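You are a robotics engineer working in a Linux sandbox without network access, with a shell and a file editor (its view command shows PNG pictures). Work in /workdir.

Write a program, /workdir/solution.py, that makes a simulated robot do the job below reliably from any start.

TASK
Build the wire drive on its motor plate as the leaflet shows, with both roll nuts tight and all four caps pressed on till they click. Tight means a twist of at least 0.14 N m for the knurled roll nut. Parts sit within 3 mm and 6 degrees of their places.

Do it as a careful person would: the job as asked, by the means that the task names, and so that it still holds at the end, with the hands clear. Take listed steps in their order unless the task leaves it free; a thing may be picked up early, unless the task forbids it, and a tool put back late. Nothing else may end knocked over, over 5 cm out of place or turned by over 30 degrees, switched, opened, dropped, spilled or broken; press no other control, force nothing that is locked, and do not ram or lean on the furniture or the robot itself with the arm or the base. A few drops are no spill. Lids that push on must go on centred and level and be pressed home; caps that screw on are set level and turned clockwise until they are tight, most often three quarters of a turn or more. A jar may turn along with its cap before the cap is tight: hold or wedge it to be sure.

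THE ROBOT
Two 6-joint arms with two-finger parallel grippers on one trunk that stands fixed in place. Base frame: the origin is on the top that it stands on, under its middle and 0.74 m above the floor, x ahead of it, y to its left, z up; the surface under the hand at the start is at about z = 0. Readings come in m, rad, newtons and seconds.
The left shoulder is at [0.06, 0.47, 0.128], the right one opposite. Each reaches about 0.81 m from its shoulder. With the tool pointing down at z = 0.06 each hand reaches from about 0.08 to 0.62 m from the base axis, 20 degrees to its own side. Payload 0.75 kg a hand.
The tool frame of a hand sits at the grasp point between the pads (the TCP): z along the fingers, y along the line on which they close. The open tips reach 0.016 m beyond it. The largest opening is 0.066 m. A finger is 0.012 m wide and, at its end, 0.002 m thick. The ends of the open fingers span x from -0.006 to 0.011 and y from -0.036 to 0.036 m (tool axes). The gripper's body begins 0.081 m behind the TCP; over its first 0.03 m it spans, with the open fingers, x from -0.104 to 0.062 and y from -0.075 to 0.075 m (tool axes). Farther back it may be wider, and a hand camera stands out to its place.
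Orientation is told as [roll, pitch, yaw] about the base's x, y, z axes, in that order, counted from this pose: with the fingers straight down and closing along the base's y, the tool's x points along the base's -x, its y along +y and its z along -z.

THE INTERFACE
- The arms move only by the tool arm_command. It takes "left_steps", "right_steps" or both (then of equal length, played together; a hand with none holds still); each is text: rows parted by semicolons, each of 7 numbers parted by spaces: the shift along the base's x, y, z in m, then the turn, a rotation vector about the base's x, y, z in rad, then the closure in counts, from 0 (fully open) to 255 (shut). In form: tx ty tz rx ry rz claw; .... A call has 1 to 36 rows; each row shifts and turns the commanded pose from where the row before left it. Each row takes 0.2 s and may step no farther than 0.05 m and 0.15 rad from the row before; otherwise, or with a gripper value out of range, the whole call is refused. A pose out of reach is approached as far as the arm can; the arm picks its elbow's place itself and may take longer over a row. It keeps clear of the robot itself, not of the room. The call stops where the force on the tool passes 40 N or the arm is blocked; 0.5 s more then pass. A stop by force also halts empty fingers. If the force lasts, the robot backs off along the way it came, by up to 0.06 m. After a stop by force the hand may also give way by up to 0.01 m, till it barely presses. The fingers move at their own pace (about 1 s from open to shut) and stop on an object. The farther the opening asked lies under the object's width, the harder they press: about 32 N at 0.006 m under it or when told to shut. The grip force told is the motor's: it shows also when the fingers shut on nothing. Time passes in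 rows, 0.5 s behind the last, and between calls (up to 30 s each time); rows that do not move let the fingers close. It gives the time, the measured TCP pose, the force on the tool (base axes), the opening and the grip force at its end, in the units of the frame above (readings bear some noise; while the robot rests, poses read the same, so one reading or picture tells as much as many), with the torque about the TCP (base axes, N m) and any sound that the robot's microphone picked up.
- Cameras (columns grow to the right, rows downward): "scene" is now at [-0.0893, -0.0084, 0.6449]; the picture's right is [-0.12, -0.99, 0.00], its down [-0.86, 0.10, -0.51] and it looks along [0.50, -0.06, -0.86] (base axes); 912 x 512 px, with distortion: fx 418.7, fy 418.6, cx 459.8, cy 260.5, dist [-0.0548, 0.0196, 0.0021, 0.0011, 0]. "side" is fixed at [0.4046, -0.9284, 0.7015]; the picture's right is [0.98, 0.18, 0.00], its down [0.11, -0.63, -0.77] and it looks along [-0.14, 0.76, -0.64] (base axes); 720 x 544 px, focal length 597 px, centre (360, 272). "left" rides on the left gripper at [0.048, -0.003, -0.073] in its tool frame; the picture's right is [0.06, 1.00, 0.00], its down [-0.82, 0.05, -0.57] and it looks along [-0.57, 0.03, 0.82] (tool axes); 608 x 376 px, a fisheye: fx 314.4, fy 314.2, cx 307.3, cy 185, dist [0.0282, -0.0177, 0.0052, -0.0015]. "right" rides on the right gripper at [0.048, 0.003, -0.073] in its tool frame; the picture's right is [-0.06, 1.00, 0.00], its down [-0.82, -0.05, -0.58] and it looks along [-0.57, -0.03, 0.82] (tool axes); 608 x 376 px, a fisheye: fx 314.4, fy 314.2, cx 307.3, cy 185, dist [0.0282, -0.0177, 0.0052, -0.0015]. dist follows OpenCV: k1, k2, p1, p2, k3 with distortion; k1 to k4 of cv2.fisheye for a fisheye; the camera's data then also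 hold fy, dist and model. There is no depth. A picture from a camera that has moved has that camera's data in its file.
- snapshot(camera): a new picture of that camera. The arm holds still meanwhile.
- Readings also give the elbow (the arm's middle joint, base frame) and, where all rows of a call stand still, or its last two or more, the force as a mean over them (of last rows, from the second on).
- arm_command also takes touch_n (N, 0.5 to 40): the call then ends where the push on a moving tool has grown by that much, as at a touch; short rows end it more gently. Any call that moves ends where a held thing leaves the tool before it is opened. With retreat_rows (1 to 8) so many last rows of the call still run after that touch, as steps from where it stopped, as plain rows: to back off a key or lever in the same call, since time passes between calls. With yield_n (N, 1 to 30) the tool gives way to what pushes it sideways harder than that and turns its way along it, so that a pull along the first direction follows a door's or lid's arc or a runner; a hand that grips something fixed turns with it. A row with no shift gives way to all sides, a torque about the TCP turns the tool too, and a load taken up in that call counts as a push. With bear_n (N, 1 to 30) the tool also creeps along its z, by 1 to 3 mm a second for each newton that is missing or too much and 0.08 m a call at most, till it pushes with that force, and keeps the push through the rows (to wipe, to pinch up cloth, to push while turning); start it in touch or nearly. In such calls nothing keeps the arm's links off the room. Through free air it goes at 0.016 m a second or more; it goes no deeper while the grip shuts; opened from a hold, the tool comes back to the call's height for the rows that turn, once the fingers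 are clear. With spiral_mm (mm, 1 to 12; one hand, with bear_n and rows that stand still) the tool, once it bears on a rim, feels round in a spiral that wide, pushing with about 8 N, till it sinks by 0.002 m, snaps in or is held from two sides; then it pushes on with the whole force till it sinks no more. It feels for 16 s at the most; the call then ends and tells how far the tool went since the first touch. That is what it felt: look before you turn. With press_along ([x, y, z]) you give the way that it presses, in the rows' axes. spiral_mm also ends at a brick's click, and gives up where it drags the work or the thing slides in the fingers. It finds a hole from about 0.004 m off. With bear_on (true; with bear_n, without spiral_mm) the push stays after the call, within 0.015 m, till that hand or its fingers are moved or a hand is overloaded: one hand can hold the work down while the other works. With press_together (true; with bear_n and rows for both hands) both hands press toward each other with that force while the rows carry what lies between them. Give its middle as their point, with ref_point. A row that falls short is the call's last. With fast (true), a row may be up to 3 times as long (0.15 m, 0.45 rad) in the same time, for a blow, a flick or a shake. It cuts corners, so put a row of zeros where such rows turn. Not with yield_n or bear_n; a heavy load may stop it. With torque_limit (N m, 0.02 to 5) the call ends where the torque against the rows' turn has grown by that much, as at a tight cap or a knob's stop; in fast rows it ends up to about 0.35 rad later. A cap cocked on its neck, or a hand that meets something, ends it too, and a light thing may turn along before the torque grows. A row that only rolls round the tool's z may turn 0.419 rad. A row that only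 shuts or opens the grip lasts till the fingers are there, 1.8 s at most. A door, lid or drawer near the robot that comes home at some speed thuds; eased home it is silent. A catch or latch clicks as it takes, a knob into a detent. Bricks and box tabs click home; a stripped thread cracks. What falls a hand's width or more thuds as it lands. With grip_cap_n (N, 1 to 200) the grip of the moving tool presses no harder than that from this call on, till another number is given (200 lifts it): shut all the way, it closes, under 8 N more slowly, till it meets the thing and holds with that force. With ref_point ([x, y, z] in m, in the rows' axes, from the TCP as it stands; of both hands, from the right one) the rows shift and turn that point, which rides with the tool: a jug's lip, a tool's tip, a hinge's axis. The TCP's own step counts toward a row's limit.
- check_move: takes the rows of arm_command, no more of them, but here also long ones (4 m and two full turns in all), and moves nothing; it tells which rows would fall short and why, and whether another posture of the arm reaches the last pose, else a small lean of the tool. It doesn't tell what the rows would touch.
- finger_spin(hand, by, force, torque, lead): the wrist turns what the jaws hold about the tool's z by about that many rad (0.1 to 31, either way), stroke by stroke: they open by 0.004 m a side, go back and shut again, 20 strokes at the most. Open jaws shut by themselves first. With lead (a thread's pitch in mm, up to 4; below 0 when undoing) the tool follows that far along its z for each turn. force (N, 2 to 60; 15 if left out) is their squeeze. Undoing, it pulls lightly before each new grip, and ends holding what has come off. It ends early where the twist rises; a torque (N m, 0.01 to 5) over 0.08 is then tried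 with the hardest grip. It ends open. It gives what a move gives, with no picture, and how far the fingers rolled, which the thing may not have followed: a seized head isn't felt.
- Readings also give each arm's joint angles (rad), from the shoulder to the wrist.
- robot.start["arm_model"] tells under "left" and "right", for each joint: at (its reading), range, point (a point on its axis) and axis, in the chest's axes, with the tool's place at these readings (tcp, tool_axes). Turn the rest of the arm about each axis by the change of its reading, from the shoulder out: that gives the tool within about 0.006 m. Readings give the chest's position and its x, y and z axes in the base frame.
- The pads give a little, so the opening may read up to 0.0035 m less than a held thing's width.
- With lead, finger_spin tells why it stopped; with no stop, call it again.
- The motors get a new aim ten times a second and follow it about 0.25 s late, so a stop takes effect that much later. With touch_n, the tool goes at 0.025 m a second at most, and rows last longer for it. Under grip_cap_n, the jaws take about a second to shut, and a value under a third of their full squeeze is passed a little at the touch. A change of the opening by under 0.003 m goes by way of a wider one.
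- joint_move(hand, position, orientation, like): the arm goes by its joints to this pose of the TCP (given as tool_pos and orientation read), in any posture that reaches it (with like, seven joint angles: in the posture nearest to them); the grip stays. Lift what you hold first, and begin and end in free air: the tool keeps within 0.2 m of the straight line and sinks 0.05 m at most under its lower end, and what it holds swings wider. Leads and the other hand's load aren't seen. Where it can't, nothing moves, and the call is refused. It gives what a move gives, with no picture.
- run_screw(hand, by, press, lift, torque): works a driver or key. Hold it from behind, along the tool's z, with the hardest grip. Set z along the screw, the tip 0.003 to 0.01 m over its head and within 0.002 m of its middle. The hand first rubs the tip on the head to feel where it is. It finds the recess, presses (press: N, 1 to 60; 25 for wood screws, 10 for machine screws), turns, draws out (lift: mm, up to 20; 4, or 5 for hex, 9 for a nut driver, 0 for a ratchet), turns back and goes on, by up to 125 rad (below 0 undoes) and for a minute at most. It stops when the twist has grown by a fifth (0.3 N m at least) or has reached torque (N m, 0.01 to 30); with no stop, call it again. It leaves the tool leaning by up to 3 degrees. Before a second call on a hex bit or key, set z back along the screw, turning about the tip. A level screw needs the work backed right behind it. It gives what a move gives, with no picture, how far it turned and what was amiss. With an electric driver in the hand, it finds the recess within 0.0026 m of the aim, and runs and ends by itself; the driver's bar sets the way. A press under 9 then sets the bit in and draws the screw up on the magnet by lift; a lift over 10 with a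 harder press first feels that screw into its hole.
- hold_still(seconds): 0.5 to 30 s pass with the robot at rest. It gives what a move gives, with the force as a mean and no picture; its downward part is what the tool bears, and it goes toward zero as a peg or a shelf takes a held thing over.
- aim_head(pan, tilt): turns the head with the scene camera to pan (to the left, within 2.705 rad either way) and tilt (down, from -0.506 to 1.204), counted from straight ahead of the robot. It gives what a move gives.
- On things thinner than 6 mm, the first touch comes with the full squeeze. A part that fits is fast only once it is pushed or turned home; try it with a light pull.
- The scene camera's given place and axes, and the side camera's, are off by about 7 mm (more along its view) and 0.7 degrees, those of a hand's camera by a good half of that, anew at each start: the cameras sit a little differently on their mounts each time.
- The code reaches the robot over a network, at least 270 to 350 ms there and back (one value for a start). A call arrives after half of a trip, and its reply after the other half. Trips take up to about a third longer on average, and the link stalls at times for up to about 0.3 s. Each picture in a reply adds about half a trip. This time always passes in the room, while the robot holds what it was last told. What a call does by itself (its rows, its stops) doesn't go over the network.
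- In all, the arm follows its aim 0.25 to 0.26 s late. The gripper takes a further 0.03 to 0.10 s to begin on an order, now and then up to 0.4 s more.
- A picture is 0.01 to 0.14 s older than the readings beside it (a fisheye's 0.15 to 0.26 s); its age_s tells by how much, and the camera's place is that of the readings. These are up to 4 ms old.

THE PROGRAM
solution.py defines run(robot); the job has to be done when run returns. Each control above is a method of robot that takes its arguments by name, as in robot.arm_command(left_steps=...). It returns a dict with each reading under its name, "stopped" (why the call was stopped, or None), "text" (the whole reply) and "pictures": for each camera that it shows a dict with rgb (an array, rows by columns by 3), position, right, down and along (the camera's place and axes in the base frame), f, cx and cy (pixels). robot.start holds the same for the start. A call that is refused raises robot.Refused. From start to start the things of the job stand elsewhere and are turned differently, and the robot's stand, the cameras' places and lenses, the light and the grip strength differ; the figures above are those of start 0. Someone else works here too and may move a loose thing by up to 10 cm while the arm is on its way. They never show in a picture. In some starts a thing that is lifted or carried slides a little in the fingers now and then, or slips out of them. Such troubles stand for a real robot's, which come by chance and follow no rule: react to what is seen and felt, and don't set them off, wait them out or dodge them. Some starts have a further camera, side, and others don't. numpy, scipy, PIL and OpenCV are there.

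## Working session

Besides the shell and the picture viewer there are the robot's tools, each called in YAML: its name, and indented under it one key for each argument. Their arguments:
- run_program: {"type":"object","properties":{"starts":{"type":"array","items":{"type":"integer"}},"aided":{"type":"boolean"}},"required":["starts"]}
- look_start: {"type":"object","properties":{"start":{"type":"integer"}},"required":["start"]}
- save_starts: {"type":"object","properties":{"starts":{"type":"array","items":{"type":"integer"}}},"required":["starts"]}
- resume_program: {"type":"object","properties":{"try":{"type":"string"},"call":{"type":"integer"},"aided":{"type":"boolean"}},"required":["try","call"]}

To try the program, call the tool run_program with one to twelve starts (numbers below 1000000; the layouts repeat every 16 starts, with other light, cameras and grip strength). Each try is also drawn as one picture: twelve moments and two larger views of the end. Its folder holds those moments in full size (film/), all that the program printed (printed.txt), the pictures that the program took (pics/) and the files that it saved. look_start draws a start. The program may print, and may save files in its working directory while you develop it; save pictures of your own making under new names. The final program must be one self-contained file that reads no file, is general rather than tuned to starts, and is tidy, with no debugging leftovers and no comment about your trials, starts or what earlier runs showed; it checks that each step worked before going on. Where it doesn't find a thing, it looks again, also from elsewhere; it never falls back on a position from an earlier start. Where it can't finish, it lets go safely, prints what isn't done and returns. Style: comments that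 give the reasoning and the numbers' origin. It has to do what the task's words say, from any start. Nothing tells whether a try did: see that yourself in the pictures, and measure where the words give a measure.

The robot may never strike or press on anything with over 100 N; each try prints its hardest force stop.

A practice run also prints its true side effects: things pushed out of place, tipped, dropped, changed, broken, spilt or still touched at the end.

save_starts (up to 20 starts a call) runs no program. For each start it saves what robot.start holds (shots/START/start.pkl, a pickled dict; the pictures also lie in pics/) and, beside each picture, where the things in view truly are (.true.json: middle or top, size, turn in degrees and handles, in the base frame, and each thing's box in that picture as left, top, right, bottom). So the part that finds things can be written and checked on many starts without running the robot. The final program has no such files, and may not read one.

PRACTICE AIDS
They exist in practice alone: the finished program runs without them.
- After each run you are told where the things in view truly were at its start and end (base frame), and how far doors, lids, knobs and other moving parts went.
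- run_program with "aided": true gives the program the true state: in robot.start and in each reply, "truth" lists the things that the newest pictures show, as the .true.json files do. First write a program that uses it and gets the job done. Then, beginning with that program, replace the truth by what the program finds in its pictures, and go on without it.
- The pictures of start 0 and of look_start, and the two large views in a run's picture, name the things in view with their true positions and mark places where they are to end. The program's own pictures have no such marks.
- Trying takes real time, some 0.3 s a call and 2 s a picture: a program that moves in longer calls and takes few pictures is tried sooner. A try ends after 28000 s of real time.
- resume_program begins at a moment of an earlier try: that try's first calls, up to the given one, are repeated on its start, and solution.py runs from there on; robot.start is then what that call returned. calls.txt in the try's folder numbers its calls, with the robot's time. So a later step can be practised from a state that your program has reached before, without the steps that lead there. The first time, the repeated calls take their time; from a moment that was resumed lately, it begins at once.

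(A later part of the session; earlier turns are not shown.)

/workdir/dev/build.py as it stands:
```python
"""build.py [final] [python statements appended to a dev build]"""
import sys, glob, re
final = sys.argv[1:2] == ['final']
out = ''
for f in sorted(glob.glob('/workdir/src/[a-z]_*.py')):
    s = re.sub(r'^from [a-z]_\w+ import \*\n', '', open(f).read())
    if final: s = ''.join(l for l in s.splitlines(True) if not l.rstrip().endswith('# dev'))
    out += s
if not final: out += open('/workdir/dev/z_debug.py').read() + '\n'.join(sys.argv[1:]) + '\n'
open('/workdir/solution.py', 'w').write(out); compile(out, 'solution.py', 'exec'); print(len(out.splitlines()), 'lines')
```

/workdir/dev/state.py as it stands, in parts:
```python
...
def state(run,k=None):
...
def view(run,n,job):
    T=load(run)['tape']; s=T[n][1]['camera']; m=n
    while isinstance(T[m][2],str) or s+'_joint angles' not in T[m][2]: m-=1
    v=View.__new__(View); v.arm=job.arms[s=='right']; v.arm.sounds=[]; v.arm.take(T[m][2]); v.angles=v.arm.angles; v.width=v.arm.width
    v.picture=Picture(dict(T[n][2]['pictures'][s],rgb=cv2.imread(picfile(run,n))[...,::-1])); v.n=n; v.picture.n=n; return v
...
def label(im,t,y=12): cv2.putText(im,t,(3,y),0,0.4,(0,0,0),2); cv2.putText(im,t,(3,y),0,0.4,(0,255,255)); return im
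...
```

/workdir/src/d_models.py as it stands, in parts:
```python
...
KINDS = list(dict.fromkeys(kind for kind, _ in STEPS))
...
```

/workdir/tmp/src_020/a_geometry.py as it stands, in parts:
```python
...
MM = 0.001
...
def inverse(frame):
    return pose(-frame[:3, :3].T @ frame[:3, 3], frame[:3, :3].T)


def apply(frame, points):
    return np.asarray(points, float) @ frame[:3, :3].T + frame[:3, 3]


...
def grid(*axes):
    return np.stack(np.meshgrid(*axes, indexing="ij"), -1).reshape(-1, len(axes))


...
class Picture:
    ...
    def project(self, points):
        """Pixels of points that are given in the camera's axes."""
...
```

```bash
cd /workdir && cat > dev/cases.py <<'EOF'
from state import *
def cases(prefix='022'):
    out=[]
    for d in sorted(glob.glob('/workdir/runs/%s_*'%prefix)):
        i=-1; run=d.split('/')[-1]
        for l in open(d+'/full.txt'):
            if 'SCATTER' in l: i+=1; out.append(dict(run=run,i=i,kind=KINDS[int(l.split()[2])],views=[]))
            if ' VIEW ' in l: w=l.split(); out[-1]['views'].append((int(w[0][1:-1]),float(w[2]),float(w[3])))
    return out
def topdown(v,j,z=0.015,k=1.5):
    xs,ys=np.arange(0.1,-0.075,-MM/k),np.arange(0.125,-0.125,-MM/k)
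    px=v.picture.project(apply(inverse(v.camera)@j.bench.plate.frame,grid(xs,ys,[z]))).reshape(len(xs),len(ys),2).astype('f4')
    return cv2.remap(gam(v.picture.rgb[...,::-1]),px,None,cv2.INTER_CUBIC)
if __name__=='__main__':
    t=[]; C=cases()
    for n,c in enumerate(C):
        if n+1<len(C) and C[n+1]['run']==c['run']: continue
        j=state(c['run'],100+c['i']); v=view(c['run'],[w for w in c['views'] if w[1]==0][1][0],j)
        t.append(label(topdown(v,j),'%s last case %d'%(c['run'][9:],n)))
    cv2.imwrite('/workdir/tmp/mon.png',np.vstack([np.hstack(t[i:i+4]) for i in range(0,12,4)]))
EOF
cd dev && python3 cases.py && echo ok
```

```text
ok
```

View /workdir/tmp/mon.png

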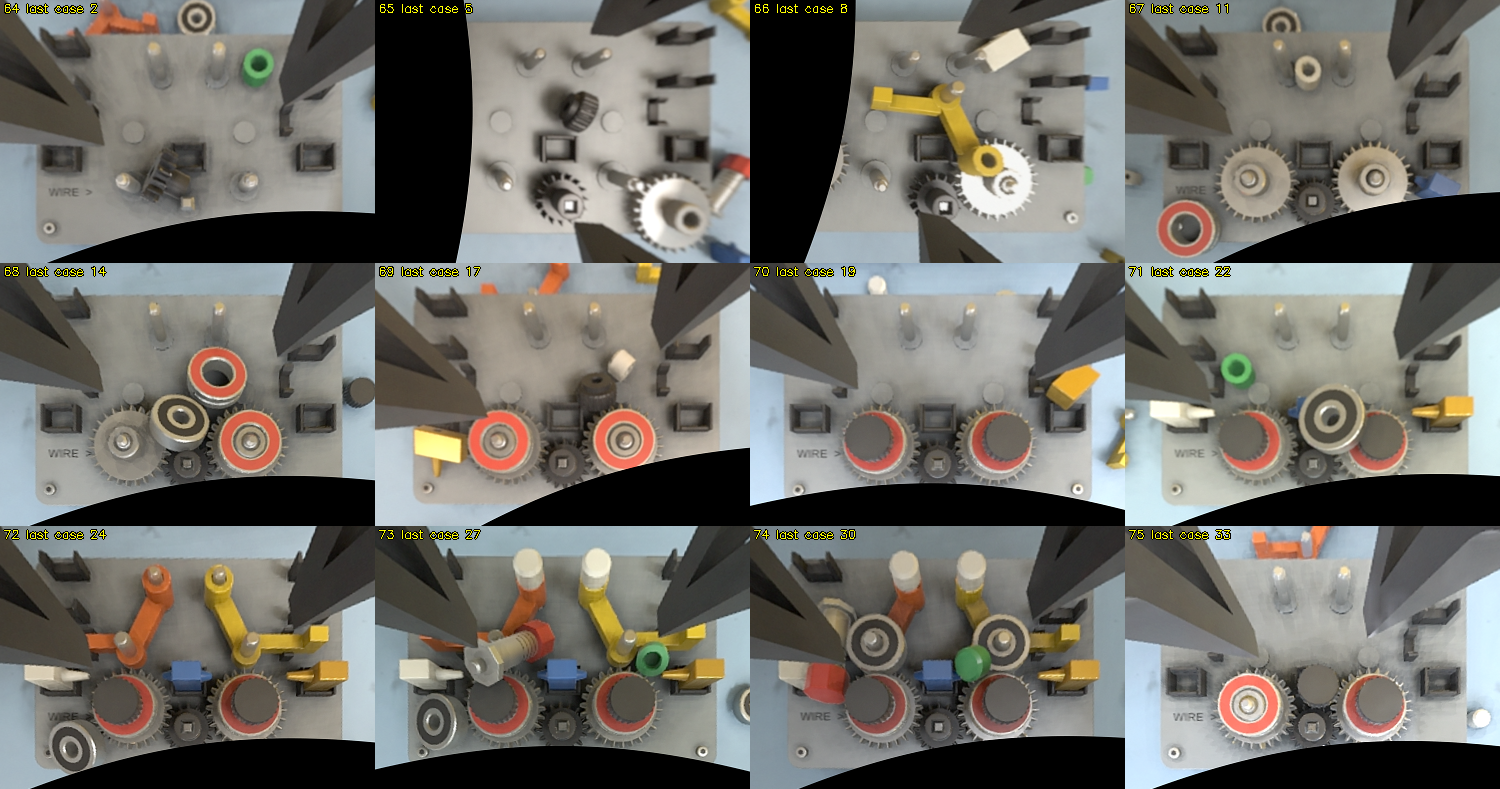

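```bash
cd /workdir && ls && wc -l src/* dev/*
```

```text
dev
pics
runs
shots
solution.py
src
start0
tmp
    212 src/a_geometry.py
    133 src/b_shapes.py
    190 src/c_edges.py
    199 src/d_models.py
     97 src/e_calibration.py
    237 src/f_arm.py
    101 src/g_bench.py
    268 src/h_planning.py
    261 src/i_finding.py
    226 src/j_scout.py
    172 src/k_handling.py
    284 src/l_job.py
     61 dev/P.pkl
     61 dev/P2.pkl
     20 dev/abserr.py
     46 dev/ba.py
     24 dev/base0.py
     10 dev/build.py
     42 dev/camlib.py
     26 dev/caps.py
     12 dev/carries.py
     20 dev/cases.py
     37 dev/collect_arm.py
     16 dev/crop1.py
     13 dev/data.py
      7 dev/ed.py
      3 dev/ev.sh
     26 dev/fingerfit.py
    868 dev/kf_0_left.pkl
   1264 dev/kf_0_right.pkl
   1162 dev/kf_15_left.pkl
   1205 dev/kf_15_right.pkl
   1258 dev/kf_2_left.pkl
    731 dev/kf_2_right.pkl
   1189 dev/kf_3_left.pkl
    972 dev/kf_3_right.pkl
     25 dev/kin0.py
     42 dev/kinfit.py
      9 dev/last.py
      3 dev/lg.sh
     12 dev/lint.py
     11 dev/mon.py
     60 dev/partfit.py
     32 dev/partfit2.py
     37 dev/platefit.py
     24 dev/platefit2.py
   8943 dev/plateviews.pkl
     28 dev/plot.py
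     28 dev/see.py
     14 dev/seq.py
     28 dev/servo.py
     20 dev/servo2.py
     13 dev/servo3.py
     19 dev/servo4.py
     15 dev/servo5.py
     18 dev/servo6.py
     20 dev/servo7.py
     19 dev/shapefit.py
     31 dev/state.py
     14 dev/stops.py
     10 dev/summ.py
      9 dev/t_bias.py
     14 dev/t_c13.py
      6 dev/t_cap.py
      6 dev/t_crop.py
      6 dev/t_fing.py
     18 dev/t_foot.py
     10 dev/t_foot2.py
     11 dev/t_force.py
     14 dev/t_held.py
     15 dev/t_held2.py
     13 dev/t_held3.py
     21 dev/t_id.py
     11 dev/t_ins.py
      9 dev/t_leaf.py
     11 dev/t_leaf2.py
     13 dev/t_leaf3.py
     15 dev/t_lie2.py
      5 dev/t_lies.py
     22 dev/t_model.py
     35 dev/t_model2.py
     22 dev/t_note.py
     10 dev/t_nut.py
      7 dev/t_nut2.py
     11 dev/t_pin.py
     14 dev/t_plan.py
     38 dev/t_plate.py
      8 dev/t_probe.py
     19 dev/t_right.py
     21 dev/t_roll.py
     12 dev/t_scan.py
     18 dev/t_seat.py
     25 dev/t_seg.py
      8 dev/t_seq.py
     14 dev/t_shape.py
     11 dev/t_sink.py
     16 dev/t_stick.py
     14 dev/t_table.py
     12 dev/t_tip.py
      7 dev/t_x.py
     13 dev/trace.py
     25 dev/x_servo.py
     29 dev/x_servo2.py
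    126 dev/z_debug.py
  21672 total
```

```bash
cd /workdir && python3 dev/build.py final && python3 dev/lint.py; wc -l solution.py; cp solution.py tmp/final_023.py; rm -rf tmp/src_023; cp -r src tmp/src_023; grep -n "shots\|open(" solution.py | head
```

```text
2330 lines
unused ['run']
self.? []
long []
2330 solution.py
```

```bash
cd /workdir && cat src/a_geometry.py src/b_shapes.py
```

```text
import math
import re
from collections import namedtuple
from functools import cached_property

import cv2
import numpy as np
from scipy.spatial import cKDTree

MM = 0.001
DEG = math.pi / 180
UP = np.array([0.0, 0.0, 1.0])
FINGERS_DOWN = np.diag([-1.0, 1.0, -1.0])      # the tool's axes at roll = pitch = yaw = 0


# ----------------------------------------------------------------------------------------------
# Poses (4 x 4 matrices) and cameras
# ----------------------------------------------------------------------------------------------

def rot(vector):
    return cv2.Rodrigues(np.asarray(vector, float))[0]


def rot_x(angle):
    return rot([angle, 0, 0])


def rot_y(angle):
    return rot([0, angle, 0])


def rot_z(angle):
    return rot([0, 0, angle])


def rotvec(matrix):
    skew = np.array([matrix[2, 1] - matrix[1, 2], matrix[0, 2] - matrix[2, 0], matrix[1, 0] - matrix[0, 1]]) / 2
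    sine, cosine = np.linalg.norm(skew), (np.trace(matrix) - 1) / 2
    if cosine < -0.99:
        return cv2.Rodrigues(np.ascontiguousarray(matrix))[0].ravel()
    return skew if sine < 1e-9 else skew * math.atan2(sine, cosine) / sine


def pose(position=(0, 0, 0), rotation=None):
    result = np.eye(4)
    result[:3, 3] = position
    if rotation is not None:
        result[:3, :3] = rotation
    return result


def inverse(frame):
    return pose(-frame[:3, :3].T @ frame[:3, 3], frame[:3, :3].T)


def apply(frame, points):
    return np.asarray(points, float) @ frame[:3, :3].T + frame[:3, 3]


def spun(frame, point, turn):
    """A frame after a turn about the upright through a point."""
    return pose(point, rot_z(turn)) @ pose(-point) @ frame


def shifted(frame, shift):
    return pose(frame[:3, 3] + shift, frame[:3, :3])


def nudged(frame, step):
    """The frame after a small step (shift, turn) that is given in its own axes."""
    return frame @ pose(step[:3], rot(step[3:]))


def step_between(first, second):
    """The step that `nudged` needs to get from the first frame to the second."""
    relative = inverse(first) @ second
    return np.r_[relative[:3, 3], rotvec(relative[:3, :3])]


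def yaw_of(frame):
    return math.atan2(frame[1, 0], frame[0, 0])


def wrap(angle, period=2 * math.pi):
    return (angle + period / 2) % period - period / 2


def unit(vectors):
    vectors = np.asarray(vectors, float)
    return vectors / (np.linalg.norm(vectors, axis=-1, keepdims=True) + 1e-12)


def grid(*axes):
    return np.stack(np.meshgrid(*axes, indexing="ij"), -1).reshape(-1, len(axes))


def angle_between(first, second):
    return np.arccos(np.clip(np.sum(first * second, axis=-1), -1, 1))


class Picture:
    """A picture with its lens. `told` is the camera's pose as the robot gives it."""

    def __init__(self, data):
        self.rgb = np.ascontiguousarray(data["rgb"], dtype=np.uint8)
        self.height, self.width = self.rgb.shape[:2]
        left, _, right = np.linalg.svd(np.array([data["right"], data["down"], data["along"]], float).T)
        self.told = pose(data["position"], left @ right)
        self.focal = np.array([data["f"], data.get("fy", data["f"])], float)
        self.centre = np.array([data["cx"], data["cy"]], float)
        self.dist = np.array(data.get("dist", np.zeros(5)), float)
        self.fisheye = data.get("model") == "fisheye"

    def project(self, points):
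        """Pixels of points that are given in the camera's axes."""
        k = self.dist
        if self.fisheye:
            radius = np.hypot(points[..., 0], points[..., 1]) + 1e-12
            angle = np.minimum(np.arctan2(radius, points[..., 2]), 1.5)
            a2 = angle * angle
            scale = angle * (1 + a2 * (k[0] + a2 * (k[1] + a2 * (k[2] + a2 * k[3])))) / radius
            plane = scale[..., None] * points[..., :2]
        else:
            depth = np.maximum(points[..., 2], 0.02)
            x, y = points[..., 0] / depth, points[..., 1] / depth
            r2 = np.minimum(x * x + y * y, 4.0)
            gain = 1 + r2 * (k[0] + r2 * (k[1] + r2 * k[4]))
            plane = np.stack([x * gain + 2 * k[2] * x * y + k[3] * (r2 + 2 * x * x),
                              y * gain + k[2] * (r2 + 2 * y * y) + 2 * k[3] * x * y], -1)
        return plane * self.focal + self.centre

    def rays(self, pixels):
        """Unit rays through pixels, in the camera's axes."""
        plane = (np.asarray(pixels, float) - self.centre) / self.focal
        k = self.dist
        if self.fisheye:
            bent = np.linalg.norm(plane, axis=-1) + 1e-12
            angle = bent
            for _ in range(5):
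                a2 = angle * angle
                angle = bent / (1 + a2 * (k[0] + a2 * (k[1] + a2 * (k[2] + a2 * k[3]))))
            return np.concatenate([plane * (np.sin(angle) / bent)[..., None], np.cos(angle)[..., None]], -1)
        flat = cv2.undistortPoints(plane.reshape(-1, 1, 2), np.eye(3), k).reshape(plane.shape)
        return unit(np.concatenate([flat, np.ones_like(flat[..., :1])], -1))


# ----------------------------------------------------------------------------------------------
# The arm's kinematics
# ----------------------------------------------------------------------------------------------

class Kinematics:
    """Waist, shoulder, elbow and a spherical wrist, with lengths and limits from robot.start."""

    JOINTS = [0, 1, 3, 4, 5, 6]                # the third entry of arm_model is a dummy
    AXES = (2, 1, 1, 2, 1, 2)                  # each joint turns about its link's z or y

    def __init__(self, start, side):
        model = start["arm_model"][side]
        chest = np.array(start["chest position"], float)
        points = np.array(model["point"], float)[self.JOINTS] + chest
        left, _, right = np.linalg.svd(np.array(model["tool_axes"], float).T)
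        tool = pose(np.array(model["tcp"]) + chest, left @ right)
        self.shoulder = points[1]
        self.upper_arm = np.linalg.norm(points[2] - points[1])
        self.forearm = np.linalg.norm(points[4] - points[2])
        self.hand = np.linalg.norm(tool[:3, 3] - points[4])
        angles = self.solve(tool)
        self.signs = np.sign(np.sum(self.jacobian(angles)[3:].T * np.array(model["axis"])[self.JOINTS], axis=1))
        self.zero = angles - self.signs * np.array(model["at"])[self.JOINTS]
        self.limits = np.sort([self.from_readings(end) for end in np.transpose(model["range"])], axis=0).T

    def from_readings(self, readings):
        return self.zero + self.signs * np.array(readings, float)[self.JOINTS]

    def links(self, angles):
        """The frame behind each joint, and last the tool's."""
        frames, frame = [], pose(self.shoulder)
        for axis, length, angle in zip(self.AXES, (0, 0, self.upper_arm, self.forearm, 0, 0), angles):
            c, s = math.cos(angle), math.sin(angle)
            if axis == 2:
                frame = frame @ np.array([[c, -s, 0, 0], [s, c, 0, 0], [0, 0, 1, length], [0, 0, 0, 1]])
            else:
                frame = frame @ np.array([[c, 0, s, 0], [0, 1, 0, 0], [-s, 0, c, length], [0, 0, 0, 1]])
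            frames.append(frame)
        return frames + [shifted(frame, frame[:3, 2] * self.hand)]

    def tool(self, angles):
        return self.links(angles)[-1]

    def jacobian(self, angles):
        frames = self.links(angles)
        axes = np.array([frame[:3, axis] for frame, axis in zip(frames, self.AXES)])
        levers = frames[-1][:3, 3] - np.array([frame[:3, 3] for frame in frames[:6]])
        return np.vstack([np.cross(axes, levers).T, axes.T])

    def solve(self, tool):
        """Joint angles with the elbow up, or None out of reach."""
        wrist = tool[:3, 3] - tool[:3, 2] * self.hand - self.shoulder
        cosine = (wrist @ wrist - self.upper_arm ** 2 - self.forearm ** 2) / (2 * self.upper_arm * self.forearm)
        if cosine > 1.01:
            return None
        elbow = math.acos(min(cosine, 0.9999))
        waist = math.atan2(wrist[1], wrist[0])
        shoulder = (math.atan2(math.hypot(wrist[0], wrist[1]), wrist[2])
                    - math.atan2(self.forearm * math.sin(elbow), self.upper_arm + self.forearm * math.cos(elbow)))
        rest = (rot_z(waist) @ rot_y(shoulder + elbow)).T @ tool[:3, :3]
        return np.array([waist, shoulder, elbow, math.atan2(rest[1, 2], rest[0, 2]),
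                         math.acos(np.clip(rest[2, 2], -1, 1)), math.atan2(rest[2, 1], -rest[2, 0])])

    def within_limits(self, angles, margin):
        return (angles is not None and np.all(angles > self.limits[:, 0] + margin)
                and np.all(angles < self.limits[:, 1] - margin))
from a_geometry import *


# ----------------------------------------------------------------------------------------------
# Shapes: rigid sets of convex solids, used to predict pictures and to check clearances
# ----------------------------------------------------------------------------------------------

# Rough colours under white light. Only the sense of the contrast between two of them is relied on.
COLOURS = {
    "table": (140, 165, 190), "plate": (135, 135, 130), "steel": (160, 158, 150), "black": (45, 45, 45),
    "base": (70, 70, 70), "hole": (60, 60, 60), "white": (225, 220, 210), "red": (210, 65, 55),
    "orange": (225, 100, 40), "yellow": (225, 180, 40), "brass": (185, 135, 35), "blue": (55, 95, 170),
    "green": (45, 150, 70), "finger": (50, 50, 50), "unknown": (128, 128, 128),
}
MATERIALS = list(COLOURS)
MATERIAL = {name: index for index, name in enumerate(MATERIALS)}
ROUND = 32                                     # corners of a ring that stands for a circle


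class Solid:
    """The convex body through a stack of rings with equally many corners (in mm)."""

    def __init__(self, rings, material, spacing=1.6):
        self.rings = np.array(rings, float) * MM
        self.material = MATERIAL[material]
        self.spacing = spacing * MM
        self.corners = self.rings.reshape(-1, 3)
        self.centre = self.corners.mean(axis=0)
        self.radius = np.linalg.norm(self.corners - self.centre, axis=1).max()
        here, beside = self.rings, np.roll(self.rings, -1, axis=1)
        sides = np.cross(beside[1:] - here[:-1], here[1:] - beside[:-1]).reshape(-1, 3)
        ends = np.cross(here[[0, -1]], beside[[0, -1]]).sum(axis=1)
        anchors = np.vstack([here[:-1].reshape(-1, 3), here[[0, -1], 0]])
        normals = unit(np.vstack([sides, ends]) * 1e6)
        self.normals = normals * np.sign(np.sum(normals * (anchors - self.centre), axis=1))[:, None]
        self.offsets = np.sum(self.normals * anchors, axis=1)

    def moved(self, position=(0, 0, 0), rotation=None):
        return Solid(apply(pose(position, rotation), self.rings / MM), MATERIALS[self.material], self.spacing / MM)

    def edge_samples(self):
        """Rows of point, tangent, the two faces' normals, and 1 where the edge is only a facet of a round side."""
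        count, corners = self.rings.shape[:2]
        smooth = corners == ROUND
        sides = self.normals[:-2].reshape(count - 1, corners, 3)
        rows = []

        def line(start, end, first, second, facet):
            number = max(1, int(np.linalg.norm(end - start) / self.spacing + 0.31))
            for i in range(number):
                rows.append(np.r_[start + (end - start) * (i + 0.5) / number, unit(end - start), first, second, facet])

        for i, ring in enumerate(self.rings):
            stride = max(1, int(self.spacing / (np.linalg.norm(ring[1] - ring[0]) + 1e-9) + 0.31))
            for j in range(corners):
                below = sides[i - 1, j] if i > 0 else self.normals[-2]
                above = sides[i, j] if i < count - 1 else self.normals[-1]
                if not smooth:
                    line(ring[j], ring[(j + 1) % corners], below, above, 0)
                elif j % stride == 0:
                    rows.append(np.r_[ring[j], unit(ring[(j + 1) % corners] - ring[j - 1]), below, above, 0])
                if i < count - 1:
                    line(ring[j], self.rings[i + 1, j], sides[i, j - 1], sides[i, j], smooth)
        return np.array(rows)


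def rectangle(x0, x1, y0, y1, z):
    return [(x0, y0, z), (x1, y0, z), (x1, y1, z), (x0, y1, z)]


def block(x0, x1, y0, y1, z0, z1, material, spacing=1.6):
    return Solid([rectangle(x0, x1, y0, y1, z0), rectangle(x0, x1, y0, y1, z1)], material, spacing)


def turned(profile, material, x=0.0, y=0.0, corners=ROUND):
    """A body of revolution from (radius, height) pairs; with few corners, a prism with a flat towards x."""
    angles = (np.arange(corners) + 0.5) * 2 * math.pi / corners
    return Solid([np.c_[x + r * np.cos(angles), y + r * np.sin(angles), np.full(corners, z)] for r, z in profile],
                 material)


def disc(radius, z0, z1, material, x=0.0, y=0.0):
    return turned([(radius, z0), (radius, z1)], material, x, y)


class Shape:
    def __init__(self, solids):
        self.solids = list(solids)
        self.corners = np.vstack([solid.corners for solid in self.solids])
        self.centre = (self.corners.min(axis=0) + self.corners.max(axis=0)) / 2
        self.radius = np.linalg.norm(self.corners - self.centre, axis=1).max()
        samples = [solid.edge_samples() for solid in self.solids]
        self.edges = np.vstack(samples)
        self.edge_solid = np.repeat(np.arange(len(samples)), [len(rows) for rows in samples])
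        points = np.vstack([self.corners, self.edges[:, :3]])
        self.cloud = points[np.unique(np.rint(points / (2.5 * MM)), axis=0, return_index=True)[1]]

    def distance(self, points):
        """A lower bound of each point's distance from the shape; negative inside."""
        result = np.full(len(points), np.inf)
        for solid in self.solids:
            result = np.minimum(result, (points @ solid.normals.T - solid.offsets).max(axis=1))
        return result


def cast(bodies, rays):
    """What each ray from the origin meets first among (shape, pose) pairs.

    Gives the range, the body's and the solid's index (-1 for nothing), the material and the face's normal.
    """
    count = len(rays)
    depth, normal = np.full(count, np.inf), np.zeros((count, 3))
    body_index, solid_index = np.full(count, -1), np.full(count, -1)
    material = np.full(count, MATERIAL["table"])
    for b, (shape, frame) in enumerate(bodies):
        origin, local = inverse(frame)[:3, 3], rays @ frame[:3, :3]
        for s, solid in enumerate(shape.solids):
            towards = solid.centre - origin
            along = local @ towards
            near = np.flatnonzero((towards @ towards - along * along < solid.radius ** 2) & (along > -solid.radius))
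            if not len(near):
                continue
            slope = local[near] @ solid.normals.T
            slope[slope == 0] = 1e-12
            reach = (solid.offsets - solid.normals @ origin) / slope
            entries = np.where(slope < 0, reach, -np.inf)
            face, enter = entries.argmax(axis=1), entries.max(axis=1)
            leave = np.where(slope > 0, reach, np.inf).min(axis=1)
            hit = (enter < leave) & (leave > 0) & (enter < depth[near])
            rows = near[hit]
            depth[rows], body_index[rows], solid_index[rows], material[rows] = enter[hit], b, s, solid.material
            normal[rows] = solid.normals[face[hit]] @ frame[:3, :3].T
    return depth, body_index, solid_index, material, normal
```

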